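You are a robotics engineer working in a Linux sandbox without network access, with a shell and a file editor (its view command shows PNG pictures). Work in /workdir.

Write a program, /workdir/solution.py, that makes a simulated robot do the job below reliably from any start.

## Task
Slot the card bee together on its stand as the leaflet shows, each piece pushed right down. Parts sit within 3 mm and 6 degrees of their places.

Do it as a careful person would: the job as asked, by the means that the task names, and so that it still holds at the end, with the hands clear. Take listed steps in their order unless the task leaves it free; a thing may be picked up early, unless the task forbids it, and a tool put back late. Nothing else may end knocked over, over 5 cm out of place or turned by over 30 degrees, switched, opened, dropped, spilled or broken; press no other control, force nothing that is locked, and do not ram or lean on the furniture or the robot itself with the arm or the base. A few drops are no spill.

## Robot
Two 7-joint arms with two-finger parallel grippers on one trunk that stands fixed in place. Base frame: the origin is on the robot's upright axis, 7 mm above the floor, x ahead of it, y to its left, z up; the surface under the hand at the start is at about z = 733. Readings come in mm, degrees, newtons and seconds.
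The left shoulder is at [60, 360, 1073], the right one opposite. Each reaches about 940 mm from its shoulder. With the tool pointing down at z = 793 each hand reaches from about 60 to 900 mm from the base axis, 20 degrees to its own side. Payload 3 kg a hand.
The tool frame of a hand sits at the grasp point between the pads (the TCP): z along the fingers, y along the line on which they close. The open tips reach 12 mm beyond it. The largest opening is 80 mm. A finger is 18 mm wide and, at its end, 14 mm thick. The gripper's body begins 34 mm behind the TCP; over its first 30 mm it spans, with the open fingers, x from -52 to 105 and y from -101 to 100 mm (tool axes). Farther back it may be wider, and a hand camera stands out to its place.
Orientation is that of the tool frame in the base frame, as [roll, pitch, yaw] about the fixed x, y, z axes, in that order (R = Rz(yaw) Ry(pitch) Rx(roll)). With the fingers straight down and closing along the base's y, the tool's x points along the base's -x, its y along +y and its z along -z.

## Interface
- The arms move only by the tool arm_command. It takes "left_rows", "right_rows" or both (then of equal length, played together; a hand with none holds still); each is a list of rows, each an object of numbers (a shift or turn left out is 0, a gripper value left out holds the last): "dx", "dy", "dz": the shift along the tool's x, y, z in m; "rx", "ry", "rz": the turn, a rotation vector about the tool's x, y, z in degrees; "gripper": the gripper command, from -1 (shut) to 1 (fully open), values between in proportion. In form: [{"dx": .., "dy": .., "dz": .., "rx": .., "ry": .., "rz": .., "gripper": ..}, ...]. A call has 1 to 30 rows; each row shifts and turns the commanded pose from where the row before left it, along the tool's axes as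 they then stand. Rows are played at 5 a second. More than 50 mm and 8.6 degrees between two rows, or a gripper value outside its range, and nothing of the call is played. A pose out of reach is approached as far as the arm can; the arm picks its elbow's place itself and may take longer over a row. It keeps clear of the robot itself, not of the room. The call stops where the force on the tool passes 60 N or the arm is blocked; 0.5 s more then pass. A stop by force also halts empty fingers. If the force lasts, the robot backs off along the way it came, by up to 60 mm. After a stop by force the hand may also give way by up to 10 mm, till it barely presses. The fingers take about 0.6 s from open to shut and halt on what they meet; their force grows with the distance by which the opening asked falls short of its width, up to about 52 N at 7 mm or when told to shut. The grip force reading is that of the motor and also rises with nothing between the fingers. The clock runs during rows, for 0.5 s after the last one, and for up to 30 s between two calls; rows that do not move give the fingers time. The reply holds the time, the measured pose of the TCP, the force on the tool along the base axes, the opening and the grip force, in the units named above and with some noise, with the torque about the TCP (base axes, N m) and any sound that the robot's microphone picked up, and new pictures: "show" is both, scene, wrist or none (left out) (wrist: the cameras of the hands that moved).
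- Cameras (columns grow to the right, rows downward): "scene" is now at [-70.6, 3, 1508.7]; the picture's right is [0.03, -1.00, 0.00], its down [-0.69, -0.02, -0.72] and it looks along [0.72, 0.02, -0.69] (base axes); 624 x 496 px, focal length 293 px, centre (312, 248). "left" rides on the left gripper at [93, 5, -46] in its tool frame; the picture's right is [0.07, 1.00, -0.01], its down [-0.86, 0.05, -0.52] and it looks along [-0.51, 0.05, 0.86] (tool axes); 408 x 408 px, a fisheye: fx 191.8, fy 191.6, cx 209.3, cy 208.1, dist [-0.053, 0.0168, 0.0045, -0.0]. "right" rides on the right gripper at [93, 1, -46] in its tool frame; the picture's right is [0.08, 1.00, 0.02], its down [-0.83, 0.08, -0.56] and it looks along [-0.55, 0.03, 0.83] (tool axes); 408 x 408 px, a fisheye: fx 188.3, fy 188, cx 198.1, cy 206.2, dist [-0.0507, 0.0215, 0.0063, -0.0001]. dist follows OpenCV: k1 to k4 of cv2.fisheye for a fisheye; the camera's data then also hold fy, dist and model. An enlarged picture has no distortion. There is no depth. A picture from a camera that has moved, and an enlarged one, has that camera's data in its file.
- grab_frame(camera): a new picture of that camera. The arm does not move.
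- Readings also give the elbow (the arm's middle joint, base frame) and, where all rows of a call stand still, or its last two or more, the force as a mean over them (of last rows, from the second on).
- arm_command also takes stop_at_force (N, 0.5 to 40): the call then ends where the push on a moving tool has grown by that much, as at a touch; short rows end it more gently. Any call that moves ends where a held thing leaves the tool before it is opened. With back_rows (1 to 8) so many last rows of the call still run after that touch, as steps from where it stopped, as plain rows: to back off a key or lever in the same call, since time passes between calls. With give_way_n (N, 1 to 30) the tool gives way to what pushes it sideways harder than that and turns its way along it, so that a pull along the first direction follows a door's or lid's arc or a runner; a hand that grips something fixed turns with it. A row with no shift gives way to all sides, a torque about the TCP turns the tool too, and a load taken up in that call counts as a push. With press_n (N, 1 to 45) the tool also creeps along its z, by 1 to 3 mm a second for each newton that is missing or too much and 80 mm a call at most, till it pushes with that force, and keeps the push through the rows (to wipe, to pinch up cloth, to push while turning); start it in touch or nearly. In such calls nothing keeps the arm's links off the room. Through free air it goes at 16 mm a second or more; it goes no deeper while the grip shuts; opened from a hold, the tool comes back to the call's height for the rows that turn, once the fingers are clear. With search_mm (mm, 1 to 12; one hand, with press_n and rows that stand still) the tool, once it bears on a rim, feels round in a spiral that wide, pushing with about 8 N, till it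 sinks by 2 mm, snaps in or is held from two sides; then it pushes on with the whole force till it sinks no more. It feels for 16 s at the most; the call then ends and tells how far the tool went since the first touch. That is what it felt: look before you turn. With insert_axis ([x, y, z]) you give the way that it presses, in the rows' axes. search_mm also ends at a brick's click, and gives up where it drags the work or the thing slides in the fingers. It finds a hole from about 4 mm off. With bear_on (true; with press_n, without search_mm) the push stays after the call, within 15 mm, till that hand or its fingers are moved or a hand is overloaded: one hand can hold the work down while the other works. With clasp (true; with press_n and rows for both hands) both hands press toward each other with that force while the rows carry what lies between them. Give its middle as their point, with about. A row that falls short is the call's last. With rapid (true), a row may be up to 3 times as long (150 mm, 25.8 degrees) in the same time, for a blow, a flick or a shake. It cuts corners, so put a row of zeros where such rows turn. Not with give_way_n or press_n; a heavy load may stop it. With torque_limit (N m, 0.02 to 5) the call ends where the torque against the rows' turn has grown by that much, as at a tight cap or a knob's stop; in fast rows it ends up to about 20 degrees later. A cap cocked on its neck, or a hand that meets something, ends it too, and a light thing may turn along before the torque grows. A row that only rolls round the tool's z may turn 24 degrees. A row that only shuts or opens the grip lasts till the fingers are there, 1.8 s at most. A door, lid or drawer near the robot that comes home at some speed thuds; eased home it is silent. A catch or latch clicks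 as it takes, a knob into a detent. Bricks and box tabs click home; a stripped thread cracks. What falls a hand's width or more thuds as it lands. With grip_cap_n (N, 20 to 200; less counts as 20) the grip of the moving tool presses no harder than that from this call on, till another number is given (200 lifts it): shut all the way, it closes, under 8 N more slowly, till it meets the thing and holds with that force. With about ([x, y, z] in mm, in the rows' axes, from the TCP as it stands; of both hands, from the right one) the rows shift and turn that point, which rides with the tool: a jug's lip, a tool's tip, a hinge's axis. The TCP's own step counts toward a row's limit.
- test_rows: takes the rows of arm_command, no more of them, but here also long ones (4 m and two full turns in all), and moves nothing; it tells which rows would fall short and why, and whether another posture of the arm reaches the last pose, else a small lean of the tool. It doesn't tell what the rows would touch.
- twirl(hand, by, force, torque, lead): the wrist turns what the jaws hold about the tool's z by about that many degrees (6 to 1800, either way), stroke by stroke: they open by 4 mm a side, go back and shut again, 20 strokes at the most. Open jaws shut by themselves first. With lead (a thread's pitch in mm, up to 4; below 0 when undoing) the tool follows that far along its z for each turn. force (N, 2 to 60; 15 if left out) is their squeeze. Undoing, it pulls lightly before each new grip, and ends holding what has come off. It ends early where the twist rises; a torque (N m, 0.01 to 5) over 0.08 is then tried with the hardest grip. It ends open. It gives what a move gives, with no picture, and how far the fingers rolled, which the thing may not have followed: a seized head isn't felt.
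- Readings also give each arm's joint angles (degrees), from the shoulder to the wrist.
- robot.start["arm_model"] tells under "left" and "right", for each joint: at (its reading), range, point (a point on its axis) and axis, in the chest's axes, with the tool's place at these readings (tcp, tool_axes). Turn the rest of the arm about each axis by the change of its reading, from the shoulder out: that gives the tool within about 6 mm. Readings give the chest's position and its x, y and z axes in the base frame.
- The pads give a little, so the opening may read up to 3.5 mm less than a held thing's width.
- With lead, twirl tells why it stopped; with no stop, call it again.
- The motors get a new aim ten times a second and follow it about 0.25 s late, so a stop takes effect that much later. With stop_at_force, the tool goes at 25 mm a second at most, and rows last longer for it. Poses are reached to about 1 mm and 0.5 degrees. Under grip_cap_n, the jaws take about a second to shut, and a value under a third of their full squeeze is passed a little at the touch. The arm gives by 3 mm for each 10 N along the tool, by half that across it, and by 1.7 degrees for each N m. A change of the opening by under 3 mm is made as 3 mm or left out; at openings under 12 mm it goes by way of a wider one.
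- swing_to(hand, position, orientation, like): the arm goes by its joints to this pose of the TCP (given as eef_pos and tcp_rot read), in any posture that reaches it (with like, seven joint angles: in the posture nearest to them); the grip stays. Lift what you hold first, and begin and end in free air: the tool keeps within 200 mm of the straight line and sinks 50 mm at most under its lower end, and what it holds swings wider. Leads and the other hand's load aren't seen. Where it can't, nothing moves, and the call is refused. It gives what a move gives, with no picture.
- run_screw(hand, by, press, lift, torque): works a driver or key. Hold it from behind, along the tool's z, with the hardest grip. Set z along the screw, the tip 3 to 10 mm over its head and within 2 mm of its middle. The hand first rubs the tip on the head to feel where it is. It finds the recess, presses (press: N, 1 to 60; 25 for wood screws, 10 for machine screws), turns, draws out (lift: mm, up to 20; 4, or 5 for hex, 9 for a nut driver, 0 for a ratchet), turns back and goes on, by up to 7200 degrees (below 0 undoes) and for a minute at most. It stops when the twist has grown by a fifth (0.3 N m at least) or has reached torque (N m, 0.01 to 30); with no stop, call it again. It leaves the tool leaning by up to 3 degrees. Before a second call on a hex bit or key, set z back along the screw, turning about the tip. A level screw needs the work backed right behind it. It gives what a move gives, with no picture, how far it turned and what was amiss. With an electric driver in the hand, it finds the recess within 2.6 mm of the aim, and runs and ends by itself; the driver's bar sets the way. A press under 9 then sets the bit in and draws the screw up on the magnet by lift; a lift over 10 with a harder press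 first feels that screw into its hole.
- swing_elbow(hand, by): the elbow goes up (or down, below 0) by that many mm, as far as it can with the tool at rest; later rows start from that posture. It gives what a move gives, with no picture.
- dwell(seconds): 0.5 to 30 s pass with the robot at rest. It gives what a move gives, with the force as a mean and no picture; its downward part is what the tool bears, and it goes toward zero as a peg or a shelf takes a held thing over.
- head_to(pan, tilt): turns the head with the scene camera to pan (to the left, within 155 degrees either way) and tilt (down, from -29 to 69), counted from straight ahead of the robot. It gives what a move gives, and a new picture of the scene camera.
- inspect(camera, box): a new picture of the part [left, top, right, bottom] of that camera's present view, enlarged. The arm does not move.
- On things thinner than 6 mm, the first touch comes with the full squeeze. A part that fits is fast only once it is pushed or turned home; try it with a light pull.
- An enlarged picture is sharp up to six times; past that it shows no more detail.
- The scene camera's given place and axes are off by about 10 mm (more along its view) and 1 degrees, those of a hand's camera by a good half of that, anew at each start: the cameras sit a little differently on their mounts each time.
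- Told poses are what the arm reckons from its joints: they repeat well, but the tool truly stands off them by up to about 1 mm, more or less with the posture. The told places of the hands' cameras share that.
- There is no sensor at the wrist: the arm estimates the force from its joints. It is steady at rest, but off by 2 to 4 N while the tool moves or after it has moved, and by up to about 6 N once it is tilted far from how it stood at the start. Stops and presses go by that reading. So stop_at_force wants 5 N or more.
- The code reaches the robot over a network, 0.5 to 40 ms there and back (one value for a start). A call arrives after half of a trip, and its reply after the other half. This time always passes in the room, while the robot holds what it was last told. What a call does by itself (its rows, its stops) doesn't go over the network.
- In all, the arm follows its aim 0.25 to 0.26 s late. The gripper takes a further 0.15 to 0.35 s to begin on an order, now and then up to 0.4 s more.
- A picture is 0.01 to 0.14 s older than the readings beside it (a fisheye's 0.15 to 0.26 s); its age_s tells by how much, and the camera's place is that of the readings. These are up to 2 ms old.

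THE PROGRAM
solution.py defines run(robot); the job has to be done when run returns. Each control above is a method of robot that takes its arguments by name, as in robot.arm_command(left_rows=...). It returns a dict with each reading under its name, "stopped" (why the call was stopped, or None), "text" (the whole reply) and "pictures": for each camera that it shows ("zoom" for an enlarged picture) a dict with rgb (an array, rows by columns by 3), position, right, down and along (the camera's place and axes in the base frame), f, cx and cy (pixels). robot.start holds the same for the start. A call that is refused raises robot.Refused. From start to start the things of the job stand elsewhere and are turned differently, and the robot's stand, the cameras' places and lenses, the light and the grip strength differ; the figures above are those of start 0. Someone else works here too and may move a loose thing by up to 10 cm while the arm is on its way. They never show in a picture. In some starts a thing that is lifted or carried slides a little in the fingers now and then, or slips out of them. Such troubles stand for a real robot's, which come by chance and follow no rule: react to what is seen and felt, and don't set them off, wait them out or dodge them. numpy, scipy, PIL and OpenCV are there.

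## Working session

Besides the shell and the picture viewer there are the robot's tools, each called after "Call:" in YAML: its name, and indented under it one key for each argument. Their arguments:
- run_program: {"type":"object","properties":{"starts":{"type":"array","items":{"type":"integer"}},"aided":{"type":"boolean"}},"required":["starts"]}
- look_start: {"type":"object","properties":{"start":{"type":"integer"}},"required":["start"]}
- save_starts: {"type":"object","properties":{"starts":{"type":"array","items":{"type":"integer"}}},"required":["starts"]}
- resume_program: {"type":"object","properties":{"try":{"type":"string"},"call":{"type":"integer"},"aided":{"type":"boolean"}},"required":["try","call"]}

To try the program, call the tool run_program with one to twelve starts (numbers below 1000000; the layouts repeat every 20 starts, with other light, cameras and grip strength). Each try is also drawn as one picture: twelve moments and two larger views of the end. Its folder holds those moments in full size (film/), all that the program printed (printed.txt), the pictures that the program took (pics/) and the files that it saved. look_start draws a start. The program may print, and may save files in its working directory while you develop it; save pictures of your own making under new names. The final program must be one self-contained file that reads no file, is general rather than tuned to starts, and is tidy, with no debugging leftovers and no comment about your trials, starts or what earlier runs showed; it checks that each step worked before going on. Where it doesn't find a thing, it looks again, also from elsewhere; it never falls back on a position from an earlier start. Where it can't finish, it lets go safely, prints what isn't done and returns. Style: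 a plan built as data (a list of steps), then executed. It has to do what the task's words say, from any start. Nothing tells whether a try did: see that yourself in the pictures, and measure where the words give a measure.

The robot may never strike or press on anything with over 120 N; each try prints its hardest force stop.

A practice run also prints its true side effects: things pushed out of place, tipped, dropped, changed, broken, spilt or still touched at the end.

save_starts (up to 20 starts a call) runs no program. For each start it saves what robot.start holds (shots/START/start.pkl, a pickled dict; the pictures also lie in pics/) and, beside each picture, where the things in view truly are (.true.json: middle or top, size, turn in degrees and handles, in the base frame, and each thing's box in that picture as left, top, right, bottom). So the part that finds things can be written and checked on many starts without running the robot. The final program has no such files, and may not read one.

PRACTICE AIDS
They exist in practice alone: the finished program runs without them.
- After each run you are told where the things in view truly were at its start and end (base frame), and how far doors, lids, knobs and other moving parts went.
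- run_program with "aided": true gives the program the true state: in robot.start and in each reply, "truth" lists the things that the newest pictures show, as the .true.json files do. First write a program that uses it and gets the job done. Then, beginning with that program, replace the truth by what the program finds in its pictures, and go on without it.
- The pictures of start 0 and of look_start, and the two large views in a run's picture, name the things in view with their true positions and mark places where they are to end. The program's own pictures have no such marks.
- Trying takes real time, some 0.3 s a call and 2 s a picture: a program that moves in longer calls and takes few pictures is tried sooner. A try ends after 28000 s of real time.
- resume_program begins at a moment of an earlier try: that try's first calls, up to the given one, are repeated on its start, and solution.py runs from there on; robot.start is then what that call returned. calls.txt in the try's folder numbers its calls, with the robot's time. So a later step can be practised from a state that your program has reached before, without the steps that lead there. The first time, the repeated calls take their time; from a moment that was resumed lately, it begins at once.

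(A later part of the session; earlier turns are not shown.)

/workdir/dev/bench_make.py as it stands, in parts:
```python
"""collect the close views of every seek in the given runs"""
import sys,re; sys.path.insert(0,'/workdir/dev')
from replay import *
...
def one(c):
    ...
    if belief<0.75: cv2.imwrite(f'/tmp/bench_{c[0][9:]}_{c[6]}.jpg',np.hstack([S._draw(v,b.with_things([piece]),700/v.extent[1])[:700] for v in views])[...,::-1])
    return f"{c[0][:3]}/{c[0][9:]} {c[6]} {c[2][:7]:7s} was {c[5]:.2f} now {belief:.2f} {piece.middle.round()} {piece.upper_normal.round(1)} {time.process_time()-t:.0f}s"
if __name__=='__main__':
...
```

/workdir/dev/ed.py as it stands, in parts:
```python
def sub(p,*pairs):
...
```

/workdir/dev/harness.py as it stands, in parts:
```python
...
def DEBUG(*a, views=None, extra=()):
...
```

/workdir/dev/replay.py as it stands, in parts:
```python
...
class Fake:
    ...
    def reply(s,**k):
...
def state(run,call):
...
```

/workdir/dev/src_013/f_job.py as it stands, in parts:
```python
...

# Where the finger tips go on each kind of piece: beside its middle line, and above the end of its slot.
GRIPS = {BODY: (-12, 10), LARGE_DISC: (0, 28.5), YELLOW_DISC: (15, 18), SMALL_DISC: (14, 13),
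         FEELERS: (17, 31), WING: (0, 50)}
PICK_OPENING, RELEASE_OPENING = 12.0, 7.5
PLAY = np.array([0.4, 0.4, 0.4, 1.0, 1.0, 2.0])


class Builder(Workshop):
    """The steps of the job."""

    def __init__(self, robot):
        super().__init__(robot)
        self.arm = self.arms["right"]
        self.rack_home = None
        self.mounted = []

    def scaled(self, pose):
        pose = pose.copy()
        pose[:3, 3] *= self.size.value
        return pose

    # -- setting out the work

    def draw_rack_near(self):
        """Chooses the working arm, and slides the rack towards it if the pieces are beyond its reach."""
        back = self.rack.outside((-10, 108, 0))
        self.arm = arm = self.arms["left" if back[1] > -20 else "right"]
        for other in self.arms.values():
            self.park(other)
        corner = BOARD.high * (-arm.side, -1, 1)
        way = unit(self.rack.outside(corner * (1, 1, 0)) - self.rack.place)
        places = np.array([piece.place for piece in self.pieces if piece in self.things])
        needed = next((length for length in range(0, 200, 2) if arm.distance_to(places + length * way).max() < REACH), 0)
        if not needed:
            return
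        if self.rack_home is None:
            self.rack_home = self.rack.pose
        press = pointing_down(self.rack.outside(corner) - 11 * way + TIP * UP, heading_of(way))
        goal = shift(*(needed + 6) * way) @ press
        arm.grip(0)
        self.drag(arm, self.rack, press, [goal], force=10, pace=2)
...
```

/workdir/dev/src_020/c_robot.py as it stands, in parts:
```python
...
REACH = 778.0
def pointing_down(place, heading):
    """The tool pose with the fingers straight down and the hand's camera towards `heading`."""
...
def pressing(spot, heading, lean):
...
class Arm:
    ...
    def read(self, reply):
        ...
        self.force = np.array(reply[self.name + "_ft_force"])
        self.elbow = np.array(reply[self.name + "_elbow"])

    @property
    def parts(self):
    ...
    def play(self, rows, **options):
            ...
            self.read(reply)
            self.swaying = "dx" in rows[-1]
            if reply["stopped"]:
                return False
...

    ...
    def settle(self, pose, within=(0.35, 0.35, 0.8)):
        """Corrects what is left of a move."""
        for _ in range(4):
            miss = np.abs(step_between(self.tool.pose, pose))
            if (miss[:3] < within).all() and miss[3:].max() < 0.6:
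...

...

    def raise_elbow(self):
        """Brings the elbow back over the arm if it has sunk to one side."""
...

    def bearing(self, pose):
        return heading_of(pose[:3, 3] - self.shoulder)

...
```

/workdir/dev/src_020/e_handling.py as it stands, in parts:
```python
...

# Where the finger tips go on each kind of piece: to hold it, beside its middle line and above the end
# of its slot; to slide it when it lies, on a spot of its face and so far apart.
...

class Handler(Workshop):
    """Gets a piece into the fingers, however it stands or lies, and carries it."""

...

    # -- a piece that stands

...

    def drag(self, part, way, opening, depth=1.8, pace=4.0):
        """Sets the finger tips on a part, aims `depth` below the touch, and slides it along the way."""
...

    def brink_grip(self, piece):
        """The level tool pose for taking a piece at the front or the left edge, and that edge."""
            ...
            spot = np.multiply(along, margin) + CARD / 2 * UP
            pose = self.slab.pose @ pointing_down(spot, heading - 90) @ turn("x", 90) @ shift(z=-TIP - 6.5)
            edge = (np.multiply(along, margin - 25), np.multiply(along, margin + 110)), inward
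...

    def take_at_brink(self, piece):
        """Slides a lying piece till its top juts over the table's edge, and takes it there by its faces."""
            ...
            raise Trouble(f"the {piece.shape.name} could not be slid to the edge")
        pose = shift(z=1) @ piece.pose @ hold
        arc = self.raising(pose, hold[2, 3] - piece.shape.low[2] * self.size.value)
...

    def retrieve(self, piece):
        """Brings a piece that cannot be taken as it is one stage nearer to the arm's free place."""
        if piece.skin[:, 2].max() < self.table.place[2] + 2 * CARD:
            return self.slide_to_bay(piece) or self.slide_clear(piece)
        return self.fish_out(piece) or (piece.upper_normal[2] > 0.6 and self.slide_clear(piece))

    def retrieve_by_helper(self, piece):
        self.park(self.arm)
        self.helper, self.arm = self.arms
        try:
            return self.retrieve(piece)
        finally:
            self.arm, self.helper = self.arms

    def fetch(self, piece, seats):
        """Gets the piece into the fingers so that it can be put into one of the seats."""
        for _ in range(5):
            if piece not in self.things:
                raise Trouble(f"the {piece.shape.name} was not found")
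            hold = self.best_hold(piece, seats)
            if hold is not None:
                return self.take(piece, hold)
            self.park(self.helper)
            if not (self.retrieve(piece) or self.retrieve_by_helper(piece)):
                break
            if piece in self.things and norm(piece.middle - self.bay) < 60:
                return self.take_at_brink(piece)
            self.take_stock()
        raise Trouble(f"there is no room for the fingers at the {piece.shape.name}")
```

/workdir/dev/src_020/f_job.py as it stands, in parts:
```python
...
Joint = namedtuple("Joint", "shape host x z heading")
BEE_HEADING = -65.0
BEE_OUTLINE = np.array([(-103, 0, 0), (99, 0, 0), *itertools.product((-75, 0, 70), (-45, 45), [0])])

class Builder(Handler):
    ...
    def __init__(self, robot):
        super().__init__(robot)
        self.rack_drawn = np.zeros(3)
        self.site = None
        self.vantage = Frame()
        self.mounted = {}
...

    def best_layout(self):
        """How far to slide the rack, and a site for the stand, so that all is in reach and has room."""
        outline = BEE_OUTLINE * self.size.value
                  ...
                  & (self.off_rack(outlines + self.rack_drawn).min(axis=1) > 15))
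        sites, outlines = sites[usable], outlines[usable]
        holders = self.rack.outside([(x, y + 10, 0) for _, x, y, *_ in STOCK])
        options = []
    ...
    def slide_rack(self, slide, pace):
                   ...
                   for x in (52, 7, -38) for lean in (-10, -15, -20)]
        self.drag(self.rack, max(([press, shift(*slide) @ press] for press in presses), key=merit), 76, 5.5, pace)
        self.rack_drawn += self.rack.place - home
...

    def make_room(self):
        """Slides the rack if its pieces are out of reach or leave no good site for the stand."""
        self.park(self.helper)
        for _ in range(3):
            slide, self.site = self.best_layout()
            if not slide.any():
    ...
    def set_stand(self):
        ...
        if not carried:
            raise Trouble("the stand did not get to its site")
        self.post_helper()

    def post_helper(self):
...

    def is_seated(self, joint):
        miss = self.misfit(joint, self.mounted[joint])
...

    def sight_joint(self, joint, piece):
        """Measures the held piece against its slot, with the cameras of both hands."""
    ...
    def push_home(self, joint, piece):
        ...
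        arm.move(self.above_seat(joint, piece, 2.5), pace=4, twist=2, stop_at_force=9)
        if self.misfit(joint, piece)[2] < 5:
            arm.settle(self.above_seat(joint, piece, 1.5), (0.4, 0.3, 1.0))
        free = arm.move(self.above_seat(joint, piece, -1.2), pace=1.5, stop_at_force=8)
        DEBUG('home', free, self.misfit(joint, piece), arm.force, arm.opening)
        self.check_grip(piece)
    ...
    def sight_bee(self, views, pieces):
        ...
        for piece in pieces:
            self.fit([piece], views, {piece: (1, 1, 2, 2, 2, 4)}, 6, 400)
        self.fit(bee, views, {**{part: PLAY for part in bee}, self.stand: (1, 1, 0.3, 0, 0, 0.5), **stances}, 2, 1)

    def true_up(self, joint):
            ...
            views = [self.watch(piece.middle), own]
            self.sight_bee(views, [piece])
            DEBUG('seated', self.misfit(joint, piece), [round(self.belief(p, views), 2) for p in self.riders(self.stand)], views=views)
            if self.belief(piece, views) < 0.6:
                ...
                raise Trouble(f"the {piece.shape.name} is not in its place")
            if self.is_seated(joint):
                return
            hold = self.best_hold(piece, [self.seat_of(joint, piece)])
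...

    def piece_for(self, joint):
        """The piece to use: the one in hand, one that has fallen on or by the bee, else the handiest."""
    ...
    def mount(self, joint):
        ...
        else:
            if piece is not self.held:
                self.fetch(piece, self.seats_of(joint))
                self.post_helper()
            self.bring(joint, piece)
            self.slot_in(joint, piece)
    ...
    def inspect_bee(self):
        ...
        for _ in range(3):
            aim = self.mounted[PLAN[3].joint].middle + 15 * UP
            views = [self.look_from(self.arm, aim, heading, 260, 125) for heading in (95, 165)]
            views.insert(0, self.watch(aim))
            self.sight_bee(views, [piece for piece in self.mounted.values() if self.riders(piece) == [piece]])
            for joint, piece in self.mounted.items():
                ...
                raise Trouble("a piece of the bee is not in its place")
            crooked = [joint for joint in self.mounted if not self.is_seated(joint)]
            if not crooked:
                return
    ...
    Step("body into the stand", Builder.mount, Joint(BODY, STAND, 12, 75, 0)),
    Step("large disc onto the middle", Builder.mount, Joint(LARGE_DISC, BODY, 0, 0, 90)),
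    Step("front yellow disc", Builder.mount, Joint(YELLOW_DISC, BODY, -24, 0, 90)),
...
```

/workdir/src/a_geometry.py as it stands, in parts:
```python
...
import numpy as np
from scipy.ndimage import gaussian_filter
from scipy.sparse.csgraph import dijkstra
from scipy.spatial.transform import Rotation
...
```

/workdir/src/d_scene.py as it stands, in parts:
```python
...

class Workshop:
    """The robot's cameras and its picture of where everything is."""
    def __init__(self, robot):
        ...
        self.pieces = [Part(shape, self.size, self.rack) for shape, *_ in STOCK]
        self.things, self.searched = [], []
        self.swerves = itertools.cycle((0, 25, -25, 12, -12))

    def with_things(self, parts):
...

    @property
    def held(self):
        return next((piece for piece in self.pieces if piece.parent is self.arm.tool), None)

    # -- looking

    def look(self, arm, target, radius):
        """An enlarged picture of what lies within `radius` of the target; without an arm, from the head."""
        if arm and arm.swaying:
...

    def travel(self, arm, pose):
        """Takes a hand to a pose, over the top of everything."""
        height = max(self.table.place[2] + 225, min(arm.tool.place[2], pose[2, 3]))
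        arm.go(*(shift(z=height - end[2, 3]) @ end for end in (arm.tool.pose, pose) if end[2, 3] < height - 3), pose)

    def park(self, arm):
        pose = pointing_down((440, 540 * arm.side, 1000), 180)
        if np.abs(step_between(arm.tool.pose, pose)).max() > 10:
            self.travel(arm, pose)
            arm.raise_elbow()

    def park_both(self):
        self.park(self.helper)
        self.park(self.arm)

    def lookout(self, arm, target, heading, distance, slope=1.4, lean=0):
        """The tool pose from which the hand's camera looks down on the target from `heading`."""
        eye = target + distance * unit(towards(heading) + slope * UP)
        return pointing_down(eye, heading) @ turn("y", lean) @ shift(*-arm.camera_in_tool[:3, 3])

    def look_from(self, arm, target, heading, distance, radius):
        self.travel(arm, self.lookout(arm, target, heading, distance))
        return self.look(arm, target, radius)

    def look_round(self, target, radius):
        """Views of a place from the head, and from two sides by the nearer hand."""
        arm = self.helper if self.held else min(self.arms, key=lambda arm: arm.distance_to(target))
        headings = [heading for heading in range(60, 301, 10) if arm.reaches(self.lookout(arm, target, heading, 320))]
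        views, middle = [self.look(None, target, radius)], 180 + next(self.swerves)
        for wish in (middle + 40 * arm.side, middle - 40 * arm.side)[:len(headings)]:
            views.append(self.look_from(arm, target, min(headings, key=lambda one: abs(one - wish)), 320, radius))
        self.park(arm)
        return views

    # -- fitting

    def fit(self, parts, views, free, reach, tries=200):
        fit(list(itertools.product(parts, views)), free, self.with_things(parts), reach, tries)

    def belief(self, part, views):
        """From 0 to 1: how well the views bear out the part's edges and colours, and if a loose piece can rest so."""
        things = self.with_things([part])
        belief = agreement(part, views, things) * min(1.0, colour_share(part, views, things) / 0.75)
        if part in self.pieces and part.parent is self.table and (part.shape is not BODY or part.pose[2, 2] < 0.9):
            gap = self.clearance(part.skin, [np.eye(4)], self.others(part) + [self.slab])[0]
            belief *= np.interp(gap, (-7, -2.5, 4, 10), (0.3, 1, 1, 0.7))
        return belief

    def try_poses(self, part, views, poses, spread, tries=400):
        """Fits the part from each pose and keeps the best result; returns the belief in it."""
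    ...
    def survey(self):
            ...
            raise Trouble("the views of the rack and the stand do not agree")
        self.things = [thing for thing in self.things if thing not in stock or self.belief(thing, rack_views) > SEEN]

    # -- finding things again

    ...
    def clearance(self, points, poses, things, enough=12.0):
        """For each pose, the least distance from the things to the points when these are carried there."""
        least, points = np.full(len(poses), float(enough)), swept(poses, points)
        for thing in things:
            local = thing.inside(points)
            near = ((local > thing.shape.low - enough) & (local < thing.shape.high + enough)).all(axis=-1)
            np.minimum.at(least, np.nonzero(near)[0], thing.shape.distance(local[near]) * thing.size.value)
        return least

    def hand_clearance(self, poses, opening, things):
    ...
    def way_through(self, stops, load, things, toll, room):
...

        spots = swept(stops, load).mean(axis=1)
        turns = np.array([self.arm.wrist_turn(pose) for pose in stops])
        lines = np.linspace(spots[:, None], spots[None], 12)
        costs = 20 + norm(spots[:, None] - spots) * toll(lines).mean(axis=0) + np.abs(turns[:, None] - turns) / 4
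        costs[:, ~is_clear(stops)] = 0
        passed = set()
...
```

View /tmp/m.jpg

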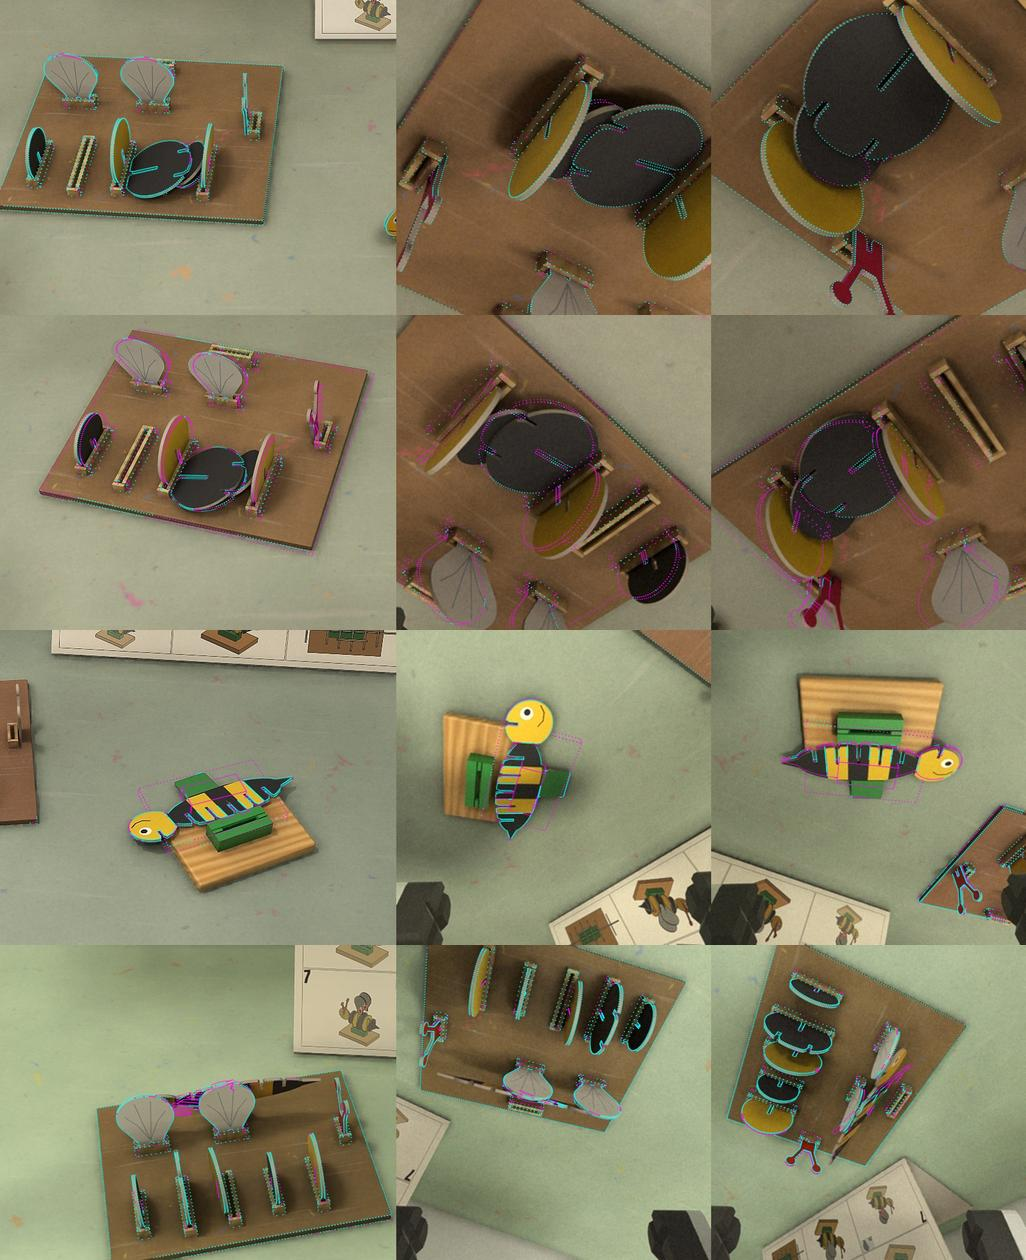

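```bash
cd /workdir && export OMP_NUM_THREADS=1 && python - <<'E'
import sys; sys.path.insert(0,'dev')
from ed import sub
sub('a_geometry.py',
"from scipy.ndimage import gaussian_filter\n","from scipy.linalg import expm, logm\nfrom scipy.ndimage import gaussian_filter\n")
sub('c_robot.py',
'''        self.elbow = np.array(reply[self.name + "_elbow"])
''','''        self.elbow = np.array(reply[self.name + "_elbow"])
        self.joints = reply[self.name + "_joint angles"]
''',
'''            self.swaying = "dx" in rows[-1]
''','''            self.swaying = any(abs(rows[-1].get(axis, 0)) > 0.002 for axis in ("dx", "dy", "dz"))
''',
('    def raise_elbow(self):','    def bearing('),
'''    def straighten(self, pose):
        """Swings the arm back to its plain posture, with the elbow on top, if the upper arm has twisted."""
        if abs(self.joints[2]) > 45:
            before = self.joints  # DEBUG
            plain = [-self.side * self.bearing(pose), 0, 0, 135, 0, 50, self.side * self.wrist_turn(pose) - 45]
            with contextlib.suppress(self.robot.Refused):
                self.read(self.robot.swing_to(
                    hand=self.name, position=pose[:3, 3].tolist(), like=np.array(plain).tolist(),
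                    orientation=Rotation.from_matrix(pose[:3, :3]).as_euler("xyz", degrees=True).tolist()))
            DEBUG('straighten', self.name, before, self.joints)

    def raise_elbow(self):
        with contextlib.suppress(self.robot.Refused):
            self.read(self.robot.swing_elbow(hand=self.name, by=200))

''')
sub('d_scene.py',
'''class Workshop:''','''def fares(spots, toll):
    """The cost of going straight from each spot to each other one; `toll` prices each mm by its place."""
    return 20 + norm(spots[:, None] - spots) * toll(np.linspace(spots[:, None], spots[None], 16)).mean(axis=0)


class Workshop:''',
'''        self.things, self.searched = [], []
''','''        self.things, self.searched = [], []
        self.rack_home = None
''',
'''    # -- looking
''','''    @property
    def bay(self):
        """The working arm's free place on the table: the left corner, or for the right arm the middle."""
        along = -150 if self.arm.side > 0 else self.slab.inside((400, 100, 0))[1]
        return self.slab.outside((140 if self.arm.side > 0 else 90, along, 0))

    # -- looking
''',
('    def travel(self, arm, pose):','    def park_both('),
'''    def travel(self, arm, pose):
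        """Takes a hand to a pose, over the top of everything."""
        height = max(self.table.place[2] + 235, min(arm.tool.place[2], pose[2, 3]))
        up, over = (shift(z=max(0, height - end[2, 3])) @ end for end in (arm.tool.pose, pose))
        if arm.move(up, over):
            arm.straighten(over)
        if norm(arm.tool.place - over[:3, 3]) > 25:
            raise Trouble(f"the {arm.name} arm did not get to its aim")
        arm.go(over, pose)

    def park(self, arm):
        laden = self.held and arm is self.arm
        pose = pointing_down(self.bay + 235 * UP if laden else (500, 620 * arm.side, 1000), 180)
        if np.abs(step_between(arm.tool.pose, pose)).max() > 10:
            self.travel(arm, pose)

''',
'''        self.things = [thing for thing in self.things if thing not in stock or self.belief(thing, rack_views) > SEEN]
''','''        self.things = [thing for thing in self.things if thing not in stock or self.belief(thing, rack_views) > SEEN]
        self.rack_home = self.rack.local[:3, 3]
''',
'''        least, points = np.full(len(poses), float(enough)), swept(poses, points)
        for thing in things:
            local = thing.inside(points)
''','''        least, points = np.full(len(poses), float(enough)), swept(poses, points)
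        low, high = points.min(axis=(0, 1)), points.max(axis=(0, 1))
        for thing in things:
            if norm(np.clip(thing.middle, low, high) - thing.middle) > 1.2 * thing.shape.radius + enough:
                continue
            local = thing.inside(points)
''',
'''        spots = swept(stops, load).mean(axis=1)
        turns = np.array([self.arm.wrist_turn(pose) for pose in stops])
        lines = np.linspace(spots[:, None], spots[None], 12)
        costs = 20 + norm(spots[:, None] - spots) * toll(lines).mean(axis=0) + np.abs(turns[:, None] - turns) / 4
''','''        turns = np.array([self.arm.wrist_turn(pose) for pose in stops])
        costs = fares(swept(stops, load).mean(axis=1), toll) + np.abs(turns[:, None] - turns) / 4
''')
sub('e_handling.py',
('# Where the finger tips go on each kind','class Handler(Workshop):'),
'''# Where the finger tips go on each kind of piece: beside its middle line, and above the end of its slot.
Grip = namedtuple("Grip", "beside above")
GRIPS = {BODY: Grip((-12,), 10), LARGE_DISC: Grip((0,), 28.5), YELLOW_DISC: Grip((-15, 15), 18),
         SMALL_DISC: Grip((-14, 14), 13), FEELERS: Grip((-17, 17), 31), WING: Grip((0,), 50)}
PICK_OPENING, RELEASE_OPENING, WIDE_OPENING, PUSH_OPENING = 12.0, 7.5, 24.0, 6.0
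SKEW = 20.0
SKIM = -0.6


def planar(vectors):
    """Vectors seen from above, as complex numbers."""
    return vectors[..., 0] + 1j * vectors[..., 1]


def spatial(number):
    return np.array([number.real, number.imag, 0.0])


class Cradles:
    """All the ways to set both open finger tips against the rim of a lying piece, so that they form a V."""

    def __init__(self, piece):
        self.piece = piece
        axes = np.exp(1j * np.radians(np.arange(0, 180, 6)))[:, None]
        lanes, half = np.arange(-piece.shape.radius - 20, piece.shape.radius + 20), FINGER.high[0]
        rim = (planar(piece.outside(piece.shape.edges.points[piece.shape.edges.colours == RIM]) - piece.middle) / axes)[:, None]
        across = np.where(np.abs(rim.real - lanes[:, None]) < half, rim.imag, np.nan)
        sides = np.array([np.fmin.reduce(across, axis=-1), np.fmax.reduce(across, axis=-1)])
        slopes = (np.roll(sides, -3, axis=-1) - np.roll(sides, 3, axis=-1)) / 6
        normals = np.exp(1j * np.arctan(slopes)) * np.reshape((1j, -1j), (2, 1, 1))
        usable = (np.abs(normals.sum(axis=0)) > 0.9) & (np.abs(sides[1] - sides[0] - 46) < 32)
        self.normals = (normals * axes)[:, usable]
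        self.contacts = ((lanes + half * np.clip(5 * normals.real, -1, 1) + 1j * sides) * axes)[:, usable]
        self.spots = ((lanes + 1j * sides.mean(axis=0)) * axes)[usable]
        self.headings = np.broadcast_to(np.angle(axes, deg=True), usable.shape)[usable]
        self.openings = (sides[1] - sides[0])[usable]

    def suiting(self, twist):
        """Those that guide the piece along a twist with little friction: tool pose, opening and the way in."""
        travel = planar(moved(twist, self.piece.middle))
        force, moment = travel / abs(travel), twist[1, 0] / abs(travel) * (0.6 * self.piece.shape.radius) ** 2
        moments = moment + np.reshape((-1, 1), (2, 1, 1)) * (0.4 * abs(moment) + 6)
        span = self.contacts[1] - self.contacts[0]
        second = span / np.abs(span) * (np.linspace(-1.2, 1.2, 25)[:, None]
                                        + 1j * (moments - (self.contacts[0].conj() * force).imag) / np.abs(span))
        slants = np.abs(np.angle([(force - second) / self.normals[0], second / self.normals[1]], deg=True))
        slants = slants.max(axis=0).min(axis=1).max(axis=0)
        order = np.argsort(slants + 10 * np.abs(np.abs(self.normals.sum(axis=0)) - 1.3) + 200 / self.openings)
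        for index, flip in itertools.product(order[slants[order] < 26][:60:6], (0, 180)):
            yield (pressing(self.piece.middle + spatial(self.spots[index]), self.headings[index] + flip, 0),
                   self.openings[index], unit(spatial(self.normals[:, index].sum())))


''',
('    @property\n    def bay(self):','    # -- a piece that stands'),'',
('    def drag(self, part, way','    def brink_grip('),
'''    def stroke(self, way, opening, depth, pace=5.0):
        """Lowers the finger tips till they touch, aims `depth` below the touch, and follows the way."""
        arm = self.arm
        arm.grip(opening)
        self.travel(arm, way[0] @ shift(z=-100))
        arm.go(way[0] @ shift(z=-30), shift(z=10) @ way[0], pace=15)
        untouched = arm.move(shift(z=-6) @ way[0], pace=1.2, stop_at_force=6)
        level = shift(z=-1 if untouched else arm.tool.place[2] - way[0][2, 3] - depth)
        for first, last in itertools.pairwise(way):
            if not arm.move(level @ first, level @ last, pace=pace, twist=pace / 2, stop_at_force=15 + 20 * (depth > 0)):
                break
        DEBUG('stroke', arm.name, way[0][:3, 3], round(hand_heading(way[0])), round(hand_tilt(way[0])), round(opening), untouched, round(level[2, 3], 1), step_between(level @ way[-1], arm.tool.pose)[:3], arm.force)
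        arm.move(shift(z=depth + 5) @ arm.tool.pose, pace=1.5)
        arm.go(arm.tool.pose @ shift(z=-100), pace=20)

    def sight_lying(self, piece):
        """Measures a piece that lies on the table near the hand."""
        near_bee = self.off_bee(piece.middle) < 160
        self.arm.go(shift(z=120 * near_bee) @ self.arm.tool.pose,
                    pointing_down(piece.middle + (115 + 120 * near_bee) * UP, hand_heading(self.arm.tool.pose)))
        view = self.look(self.arm, piece.middle, piece.shape.radius + 45)
        before = piece.pose  # DEBUG
        if self.try_poses(piece, [view], [piece.pose], 4 * IN_PLANE) < 0.85:
            self.find(piece, [view], scatter(piece.pose, (40, 0, 40, 0, 180, 0), 10000), 4 * IN_PLANE)
            self.find_turn(piece, [view], 2 * IN_PLANE)
        DEBUG('lying', step_between(before, piece.pose)[::2], round(self.belief(piece, [view]), 2), views=[view], extra=[self.slab])
        if self.belief(piece, [view]) < 0.6:
            raise Trouble(f"the {piece.shape.name} did not slide along")
        return view

    def push(self, piece, motions):
        """Pushes a lying piece along an arc, by the first of the motions for which there is a cradle and room."""
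        cradles, others = Cradles(piece), self.others(piece)
        for motion in motions:
            twist = logm(motion).real
            length = norm(moved(twist, piece.middle))
            arc = expm(np.linspace(0, twist, 4 * int(max(length / 60, abs(twist[1, 0]) * 6) + 1) + 1))
            inland, room = self.inland(swept(arc, [piece.middle])), self.clearance(piece.skin[::2], arc, others)
            if (length < 0.5 or inland.min() < min(inland[0], inland[-1], 45) - 1
                    or (room < np.minimum(room[0] - 0.5 + np.linspace(0, length / 20, len(arc)), 8)).any()):
                continue
            for pose, opening, way_in in cradles.suiting(twist):
                start = shift(*-9 * way_in) @ pose
                way = [start, *arc[::4] @ pose, motion @ shift(*-3 * way_in) @ pose]
                if (all(map(self.arm.reaches, way)) and self.hand_clearance([start], opening, self.things)[0] > 2.5
                        and self.hand_clearance(arc @ pose, opening, others).min() > 2.5):
                    DEBUG('push', piece.shape.name, piece.middle, moved(motion, piece.middle), round(np.degrees(twist[1, 0])))
                    self.stroke(way, opening, SKIM)
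                    piece.put(motion @ piece.pose, self.table)
                    return self.sight_lying(piece)
        return None

    def legs_towards(self, piece, goal):
        """Motions of a lying piece that bring it nearer to a pose, by way of bare table; the best first."""
        def toll(spots):
            return (1 + np.interp(self.off_work(spots), (0, 40, piece.shape.radius + 50), (60, 6, 0))
                    + np.interp(self.inland(spots), (0, 45, 90), (60, 4, 0))
                    + np.interp(self.arm.distance_to(spots), (270, 330, REACH - 100, REACH), (30, 0, 0, 10)))

        spots = np.array([piece.middle, moved(goal, piece.shape.middle * self.size.value)] + [
            piece.middle + length * towards(heading) for length in (45, 100, 170, 260) for heading in range(0, 360, 20)])
        costs = fares(spots, toll)
        left = dijkstra(costs, indices=1)
        swing = wrapped(heading_of(goal[:, 2]) - heading_of(piece.pose[:, 2]))
        legs = [(left[index] + 4 * abs(wrapped(swing - part)), index, part) for index in range(1, len(spots))
                for part in {np.clip(swing, -100, 100), swing / 2, 0, -35, 35}
                if norm(spots[index] - spots[0]) < 300 and (index == 1 or self.inland(spots[index]) > 45)]
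        for rest, index, part in sorted(legs, key=lambda leg: leg[0] + 0.9 * costs[0, leg[1]]):
            if rest < left[0] + 4 * abs(swing) - 10:
                yield shift(*(spots[index] - spots[0])[:2]) @ about(piece.middle, turn("z", part))

    def shepherd(self, piece, goal, within):
        """Pushes a lying piece leg by leg till it is within so many mm and degrees of a pose."""
        for _ in range(14):
            if (np.abs(step_between(goal, piece.pose)) < within).all():
                return True
            if not self.push(piece, self.legs_towards(piece, goal)):
                break
        return False

''',
('    def take_at_brink(self, piece):','        pose = shift(z=1) @ piece.pose @ hold'),
'''    def sight_edge(self, ends, inward):
        view = self.look_from(self.arm, self.slab.outside(np.mean(ends, axis=0)), 180 if inward[1] else 90, 280, 150)
        before = self.slab.pose  # DEBUG
        self.find_table_edge(view, ends, inward, np.arange(-40, 40, 1.0), np.arange(-2, 2.1, 0.5))
        self.fit([self.slab], [view], {self.slab: 2 * ON_TABLE}, 5)
        DEBUG('edge', inward, step_between(before, self.slab.pose), views=[view], extra=[self.slab])

    def push_to_brink(self, piece):
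        """Pushes a lying piece till its top juts over the table's edge; returns the hold there, or None."""
        level, edge = self.brink_grip(piece)
        self.sight_edge(*edge)
        holds = [hold for hold in self.holds_on(piece, [0]) if (piece.pose @ hold)[2, 1] * level[2, 1] > 0]

        def short_of_brink(hold, distance):
            return self.slab.pose @ level @ shift(z=distance) @ np.linalg.inv(hold)

        hold = max(holds, key=lambda hold: self.inland(moved(short_of_brink(hold, 0), piece.shape.middle)))
        for _ in range(10):
            miss = step_between(self.slab.pose @ level, piece.pose @ hold)
            gap = -self.inland(moved(piece.pose @ hold, [(-9, 0, TIP), (9, 0, TIP)])).max()
            DEBUG('miss', miss[::2], round(gap, 1))
            if abs(miss[4]) > 10 + miss[2] / 10 or abs(miss[0]) > 20 + miss[2] / 4 or miss[2] > 110:
                if not self.shepherd(piece, short_of_brink(hold, 75), 14):
                    break
            elif 2 < gap < 7:
                return hold
            else:
                aim = short_of_brink(hold, 14 * (miss[2] > 30))
                view = self.push(piece, [aim @ hold @ turn("y", share * miss[4]) @ np.linalg.inv(piece.pose @ hold)
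                                         for share in (0, 0.5, 1)])
                if not view:
                    break
                self.fit([self.slab], [view], {self.slab: ON_TABLE}, 3)
        return None

    def take_at_brink(self, piece):
        """Takes a lying piece by its faces at the table's edge. The right arm only passes it on to the left."""
        arm = self.arm
        if arm.side < 0:
            way = (self.bay - piece.middle)[:2]
            return norm(way) > 90 and self.shepherd(piece, shift(*way) @ piece.pose, 60)
        hold = self.push_to_brink(piece)
        if hold is None:
            return False
''',
"shift(z=-TIP - 6.5)","shift(z=-TIP - 7.5)",
'''        arm.raise_elbow()

    # -- a piece that leans or is lodged
''','''        arm.raise_elbow()
        return True

    # -- a piece that leans or is lodged

    def slides_of(self, piece):
        """Straight slides towards the bare table, the best first: the way, its shifts, and the gain at each."""
        base = self.rack if self.off_rack(piece.middle) < self.off_bee(piece.middle) else self.stand
        slides, skin = [], piece.skin[::3]
        for heading in heading_of(base.pose[:, 0]) + np.arange(0, 360, 15):
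            shifts = np.array([shift(*length * towards(heading)) for length in range(0, 140, 7)])
            room, middles = self.clearance(skin, shifts, self.others(piece)), swept(shifts, [piece.middle])[:, 0]
            gains = np.minimum(self.off_work(swept(shifts, skin)), 50).mean(axis=1) - np.arange(len(shifts))
            free = (room > min(-2.5, room[0] - 1)) & (self.inland(middles) > 45)
            slides.append((towards(heading), shifts, (gains - gains[0]) * np.cumprod(free)))
        return [slide for slide in sorted(slides, key=lambda slide: -slide[2].max())[:10] if slide[2].max() > 3]

    def slide_from(self, piece, spots, shifts, gains, depth):
        """Makes a slide with the finger tips on the first of the spots at which the hand has room for it."""
        others = self.others(piece) + [self.slab]
        for spot in spots:
            poses = [pressing(spot, heading_of(shifts[1, :, 3]) + swing, lean)
                     for lean in (12, -17, 42) for swing in (0, 180, 30, -30, 150, -150, 90, -90)]
            for pose in filter(self.arm.reaches, poses):
                if self.hand_clearance([pose, pose @ shift(z=-25)], PUSH_OPENING, others + [piece] * (depth < 0)).min() > 1.2:
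                    free = self.hand_clearance(shifts @ pose, PUSH_OPENING, others) > 1.2
                    gained = gains * np.cumprod(free & [self.arm.reaches(one) for one in shifts @ pose])
                    if gained.max() > max(3, gains.max() / 3):
                        DEBUG('slide', piece.shape.name, depth, round(gained.max()), shifts[np.argmax(gained), :2, 3])
                        self.stroke([pose, shifts[np.argmax(gained)] @ pose], PUSH_OPENING, depth, 4)
                        piece.put(shifts[np.argmax(gained)] @ piece.pose, self.table)
                        return True
        return False

    def shove_clear(self, piece):
        """Pushes a piece by its rim off what it lies on or against."""
        middle_plane = piece.outside(piece.shape.skin * (1, 0, 1))
        for way, shifts, gains in self.slides_of(piece):
            lane = middle_plane[np.abs((middle_plane - piece.middle) @ np.cross(UP, way)) < 10]
            rear = lane[np.argmin(lane @ way)]
            if self.slide_from(piece, [rear - back * way - sink * UP for sink in (9, 4, 0, -1) for back in (8, 15, 22)],
                               shifts, gains, SKIM):
                return True
        return False

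    def drag_clear(self, piece):
        """Draws a piece a short way by a light press on its face, where its rim is out of reach."""
        faces = piece.shape.faces
        inner = (faces.normals @ piece.pose[2, :3] > 0.6) & (piece.shape.solids[0].flat_distance(faces.points) < -4)
        spots = piece.outside(faces.points[inner])
        spots = spots[np.argsort(norm(spots - piece.middle) + 4 * spots[:, 2])][::len(spots) // 12 + 1]
        return any(self.slide_from(piece, spots, shifts[:5], gains[:5], 3) for _, shifts, gains in self.slides_of(piece)[:4])
''',
('    def retrieve(self, piece):',None),
'''    def retrieve(self, piece):
        """Brings a piece that cannot be taken as it is a stage further, in the best way for which there is room."""
        flat = piece.skin[:, 2].max() < self.table.place[2] + 2 * CARD
        try:
            for action in (self.take_at_brink if flat else self.fish_out, self.shove_clear, self.drag_clear):
                for self.arm, self.helper in (self.arms, self.arms[::-1]):
                    self.park_both()
                    if action(piece):
                        return
        finally:
            self.arm, self.helper = self.arms
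        raise Trouble(f"there is no room for the fingers at the {piece.shape.name}")

    def fetch(self, piece, seats):
        """Gets the piece into the fingers so that it can be put into one of the seats."""
        for _ in range(6):
            if piece not in self.things:
                raise Trouble(f"the {piece.shape.name} was not found")
            hold = self.best_hold(piece, seats)
            if hold is None:
                self.retrieve(piece)
            else:
                self.take(piece, hold)
            if self.held:
                return
            self.take_stock()
        raise Trouble(f"the {piece.shape.name} does not come free")
''')
sub('f_job.py',
"        self.rack_drawn = np.zeros(3)\n","",
'''    def best_layout(self):
''','''    @property
    def rack_drawn(self):
        return self.rack.local[:3, 3] - self.rack_home

    def best_layout(self):
''',
'''        sites, outlines = sites[usable], outlines[usable]
''','''        sites = self.stand.pose[None] if self.stand_set else sites[usable]
        outlines = swept(sites, outline)
''',
"        self.site = None\n","        self.site, self.stand_set = None, False\n",
('        self.drag(self.rack, max(','    def make_room('),
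'''        self.stroke(max(([press, shift(*slide) @ press] for press in presses), key=merit), 76, 5.5, pace)
        self.rack.local = shift(*slide) @ self.rack.local
        self.park(self.arm)
        self.refind(self.rack)

''',
'''            raise Trouble("the stand did not get to its site")
''','''            raise Trouble("the stand did not get to its site")
        self.stand_set = True
''',
('    def is_seated(self, joint):','    def sight_joint('),
'''    def error_of(self, joint):
        """What share of the tolerance the mounted piece uses up; a wing also answers for its disc."""
        miss = self.misfit(joint, self.mounted[joint])
        return max(norm(miss[:2]) / 3, miss[2] / 2.2, norm(miss[3:]) / 6, joint.shape is WING and self.error_of(MIDDLE))

''',
'''        if self.misfit(joint, piece)[2] < 5:
''','''        if self.misfit(joint, piece)[2] < 5:
            if joint.shape is WING:  # the disc has play, and the wing draws it square
                self.mounted[MIDDLE].put(self.seat_of(MIDDLE, self.mounted[MIDDLE]), self.host_of(MIDDLE))
''',
"            self.fit([piece], views, {piece: (1, 1, 2, 2, 2, 4)}, 6, 400)\n","            self.fit(self.riders(piece), views, {piece: (1, 1, 2, 2, 2, 4)}, 6, 400)\n",
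"            self.sight_bee(views, [piece])\n            DEBUG('seated', self.misfit(joint, piece),","            self.sight_bee(views, [piece.parent] * (joint.shape is WING) + [piece])\n            DEBUG('seated', self.misfit(joint, piece), joint.shape is WING and self.misfit(MIDDLE, piece.parent),",
'''        for _ in range(4):
            pose = min((piece.pose @ hold''','''        for tries_left in (3, 2, 1, 0):
            pose = min((piece.pose @ hold''',
('            if self.is_seated(joint):\n                return','    def piece_for('),
'''            hold = self.best_hold(piece, [self.seat_of(joint, piece)]) if tries_left else None
            if self.error_of(joint) < (PASSABLE if hold is None else NEAT):
                return
            if hold is None:
                raise Trouble(f"the {piece.shape.name} does not sit true")
            self.take(piece, hold)
            self.push_home(joint, piece)

''',
"self.mounted[PLAN[3].joint].middle + 15 * UP","self.host_of(MIDDLE).middle + 15 * UP",
"[piece for piece in self.mounted.values() if self.riders(piece) == [piece]]","[piece for piece in self.mounted.values() if piece.shape is not BODY]",
'''        for _ in range(3):
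            aim = self.host_of''','''        for limit in (NEAT, PASSABLE, PASSABLE):
            aim = self.host_of''',
'''            crooked = [joint for joint in self.mounted if not self.is_seated(joint)]
''','''            crooked = [joint for joint, piece in self.mounted.items()
                       if self.error_of(joint) > limit and not (joint is MIDDLE and self.riders(piece)[1:])]
''',
"BEE_HEADING = -65.0\n","MIDDLE = Joint(LARGE_DISC, BODY, 0, 0, 90)\nNEAT, PASSABLE = 0.6, 0.9\nBEE_HEADING = -65.0\n",
"Builder.mount, Joint(LARGE_DISC, BODY, 0, 0, 90))","Builder.mount, MIDDLE)",
'''            if piece is not self.held:
                self.fetch(''','''            if piece is not self.held:
                if piece.parent is self.rack and self.arm.distance_to(piece.middle) > REACH + 12:
                    self.make_room()
                self.fetch(''')
E
dev/mk.sh && cat > /tmp/t4.py <<'E'
"""dry run of the pushing plans: the piece follows exactly"""
import sys,time; sys.path.insert(0,'/workdir/dev')
from replay import *
b,f=state(sys.argv[1],int(sys.argv[2]))
for a in b.arms: a.joints=[0]*7
out=[]
S.DEBUG=lambda *a,**k: out.append(a) if a[0] in('push','slide') else None
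Handler.sight_lying=lambda s,p: True
Handler.sight_edge=lambda s,*a: None
Workshop.fit=lambda *a,**k: None
rnd=np.random.default_rng(int(sys.argv[3]))
print('slab',b.slab.place,'rack',b.rack.place,'stand',b.stand.place)
for piece in [b.pieces[i] for i in (2,2,2,2,0,0,3,3,4,6,7)]:
    was=piece.local,piece.parent
    if piece not in b.things: b.things.append(piece)
    while True:
        p=np.array([rnd.uniform(300,650),rnd.uniform(-250,400),b.table.place[2]+1.5])
        piece.put(shift(*p)@turn('z',rnd.uniform(0,360))@turn('x',rnd.choice([-90,90]))@shift(*-piece.shape.middle),b.table)
        if b.inland(p)>30 and 0<b.off_work(piece.skin).min()<50: break
    out.clear(); t=time.process_time(); g=b.off_work(piece.skin).min()
    try: r=b.push_to_brink(piece) is not None
    except Trouble as e: r=e
    print(piece.shape.name[:6],p[:2].round(),round(g),r,f'{time.process_time()-t:.0f}s',' '.join(f'{o[3][0]:.0f},{o[3][1]:.0f}/{o[4]}' for o in out))
    if r is False:
        out.clear(); t=time.process_time(); print('   shove',b.shove_clear(piece) or b.drag_clear(piece),out,f'{time.process_time()-t:.0f}s')
    piece.local,piece.parent=was
    if piece.parent is b.table: b.things.remove(piece)
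E
python -W ignore /tmp/t4.py 021_start108 118 0 > /tmp/o1 2>&1 & python -W ignore /tmp/t4.py 021_start110 144 1; wait; cat /tmp/o1
```

```text
slab [365.5 755.7 732.5] rack [707.4 231.  732.5] stand [ 560.8 -130.4  732.5]
body [409.  25.] 32 True 1s 427,122/-52 419,167/0 427,211/0 435,255/0 427,300/0 433,578/0 377,604/0 365,609/0
body [554. 102.] 26 True 2s 460,69/73 418,84/73 425,129/0 433,173/0 425,217/0 433,262/0 425,306/0 433,578/0 377,604/0 365,609/0
body [479. 239.] 43 True 0s 450,408/-100 433,578/-68 377,604/0 365,609/0
body [431. -44.] 22 False 1s 381,41/88 458,105/88 416,121/0 438,160/0 483,416/35 466,514/-35
   shove False [] 0s
wing [569.  92.] 11 True 0s 477,125/12 494,223/0 449,479/0 438,657/0 382,682/0 369,688/0
wing [441. -58.] 14 True 0s 392,30/-59 477,177/0 448,344/0 477,512/0 438,657/0 382,682/0 369,688/0
feeler [525.  -2.] 4 True 0s 508,97/-72 463,353/0 492,520/0 440,676/0 384,701/0 371,707/0
feeler [ 476. -239.] 48 True 0s 442,-211/68 392,-125/0 384,-80/0 429,176/0 474,432/0 440,676/0 384,702/0 372,708/0
yellow [650. -80.] 29 True 0s 632,19/100 472,77/20 490,175/0 445,431/0 441,665/0 386,691/0 373,697/0
large  [512. 274.] 45 True 0s 462,361/-100 445,644/-61 389,669/0 376,675/0
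small  [497.   2.] 26 True 0s 489,46/100 506,145/41 461,401/0 437,674/0 382,699/0 369,705/0
slab [321.3 602.7 736.4] rack [626.5  89.2 736.4] stand [ 460.3 -221.   736.4]
body [585. 343.] 40 True 0s 483,504/100 441,489/56 483,504/0 469,563/0 465,577/0
body [ 555. -136.] 31 False 2s 522,-108/35 488,-79/0
   shove False [] 0s
body [425. 121.] 20 False 0s 348,187/78 478,412/0 501,451/0 493,496/0
   shove False [] 0s
body [ 635. -153.] 46 False 1s 
   shove False [] 0s
wing [611. 285.] 20 True 0s 562,373/-100 405,514/-59 391,573/0 387,587/0
wing [497. -82.] 25 True 1s 335,-23/53 385,63/53 430,319/0 406,514/0 391,573/0 387,587/0
feeler [ 611. -103.] 35 True 0s 565,-102/100 405,-44/49 383,-5/0 428,251/0 386,515/0 371,574/0 368,588/0
feeler [496. -63.] 24 True 0s 403,-27/-100 380,12/-35 426,268/0 386,515/0 371,574/0 368,588/0
yellow [450.  68.] 21 True 0s 400,154/-100 446,411/-58 396,512/0 382,571/0 378,585/0
large  [408. -75.] 24 True 0s 358,12/-100 403,268/-17 416,505/0 402,564/0 398,577/0
small  [562. 309.] 38 True 0s 389,517/100 374,576/5 371,590/0
```

```bash
cd /workdir && export OMP_NUM_THREADS=1 && cat > /tmp/t5.py <<'E'
import sys,time; sys.path.insert(0,'/workdir/dev')
from replay import *
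for sh in (BODY,WING,FEELERS,SMALL_DISC,LARGE_DISC):
    p=Part(sh,local=turn('x',-90)); c=Cradles(p); print(sh.name,len(c.spots),'top is +y, tail +x')
    for L in ((45,100,170) if sh is BODY else (45,)):
        o=[]
        for h in range(0,360,20):
            ok=[s for s in range(-100,101,10) if next(c.suiting(logm(shift(*L*towards(h))@about(p.middle,turn('z',s))).real),None)]
            o.append(f'{min(ok)//10}:{max(ok)//10}' if ok else '-')
        print(L,' '.join(o))
E
python -W ignore /tmp/t5.py
```

```text
body 746 top is +y, tail +x
45 -6:10 -2:10 -1:10 4:10 -5:10 -7:7 -9:7 -10:2 -10:8 -10:8 -7:9 -6:8 -5:6 -3:3 -4:4 -5:10 -5:10 -6:10
100 -4:10 -3:10 -2:10 3:10 -8:10 -10:3 -10:8 -10:10 -10:4 -10:3 -10:10 -10:10 -10:10 -10:10 -10:10 -10:10 -10:10 -10:10
170 -6:10 -4:10 -1:10 -10:10 -10:10 -10:5 -10:6 -10:5 -10:10 -10:8 -10:8 -10:10 -10:10 -10:10 -10:10 -10:10 -10:10 -9:10
wing 880 top is +y, tail +x
45 -10:10 -10:10 -10:10 -10:10 -8:7 -8:7 -10:10 -10:10 -10:10 -10:10 -10:10 -10:10 -10:6 -10:5 -7:10 -6:10 -10:10 -10:10
feeler piece 548 top is +y, tail +x
45 -10:10 -10:10 -10:10 -10:10 -10:10 -10:10 -10:10 -10:10 -10:10 -10:10 -10:10 -10:10 -10:10 -10:10 -10:10 -10:10 -10:10 -10:10
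small black disc 747 top is +y, tail +x
45 -10:10 -10:10 -9:10 -10:10 -10:10 -10:10 -10:10 -10:10 -10:10 -9:10 -8:10 -8:8 -7:9 -8:8 -8:8 -8:8 -7:9 -10:10
large black disc 1104 top is +y, tail +x
45 -10:8 -10:8 -9:9 -8:10 -7:9 -10:8 -10:8 -10:8 -10:10 -9:10 -9:10 -8:10 -9:9 -9:9 -8:10 -8:10 -7:10 -10:8
```

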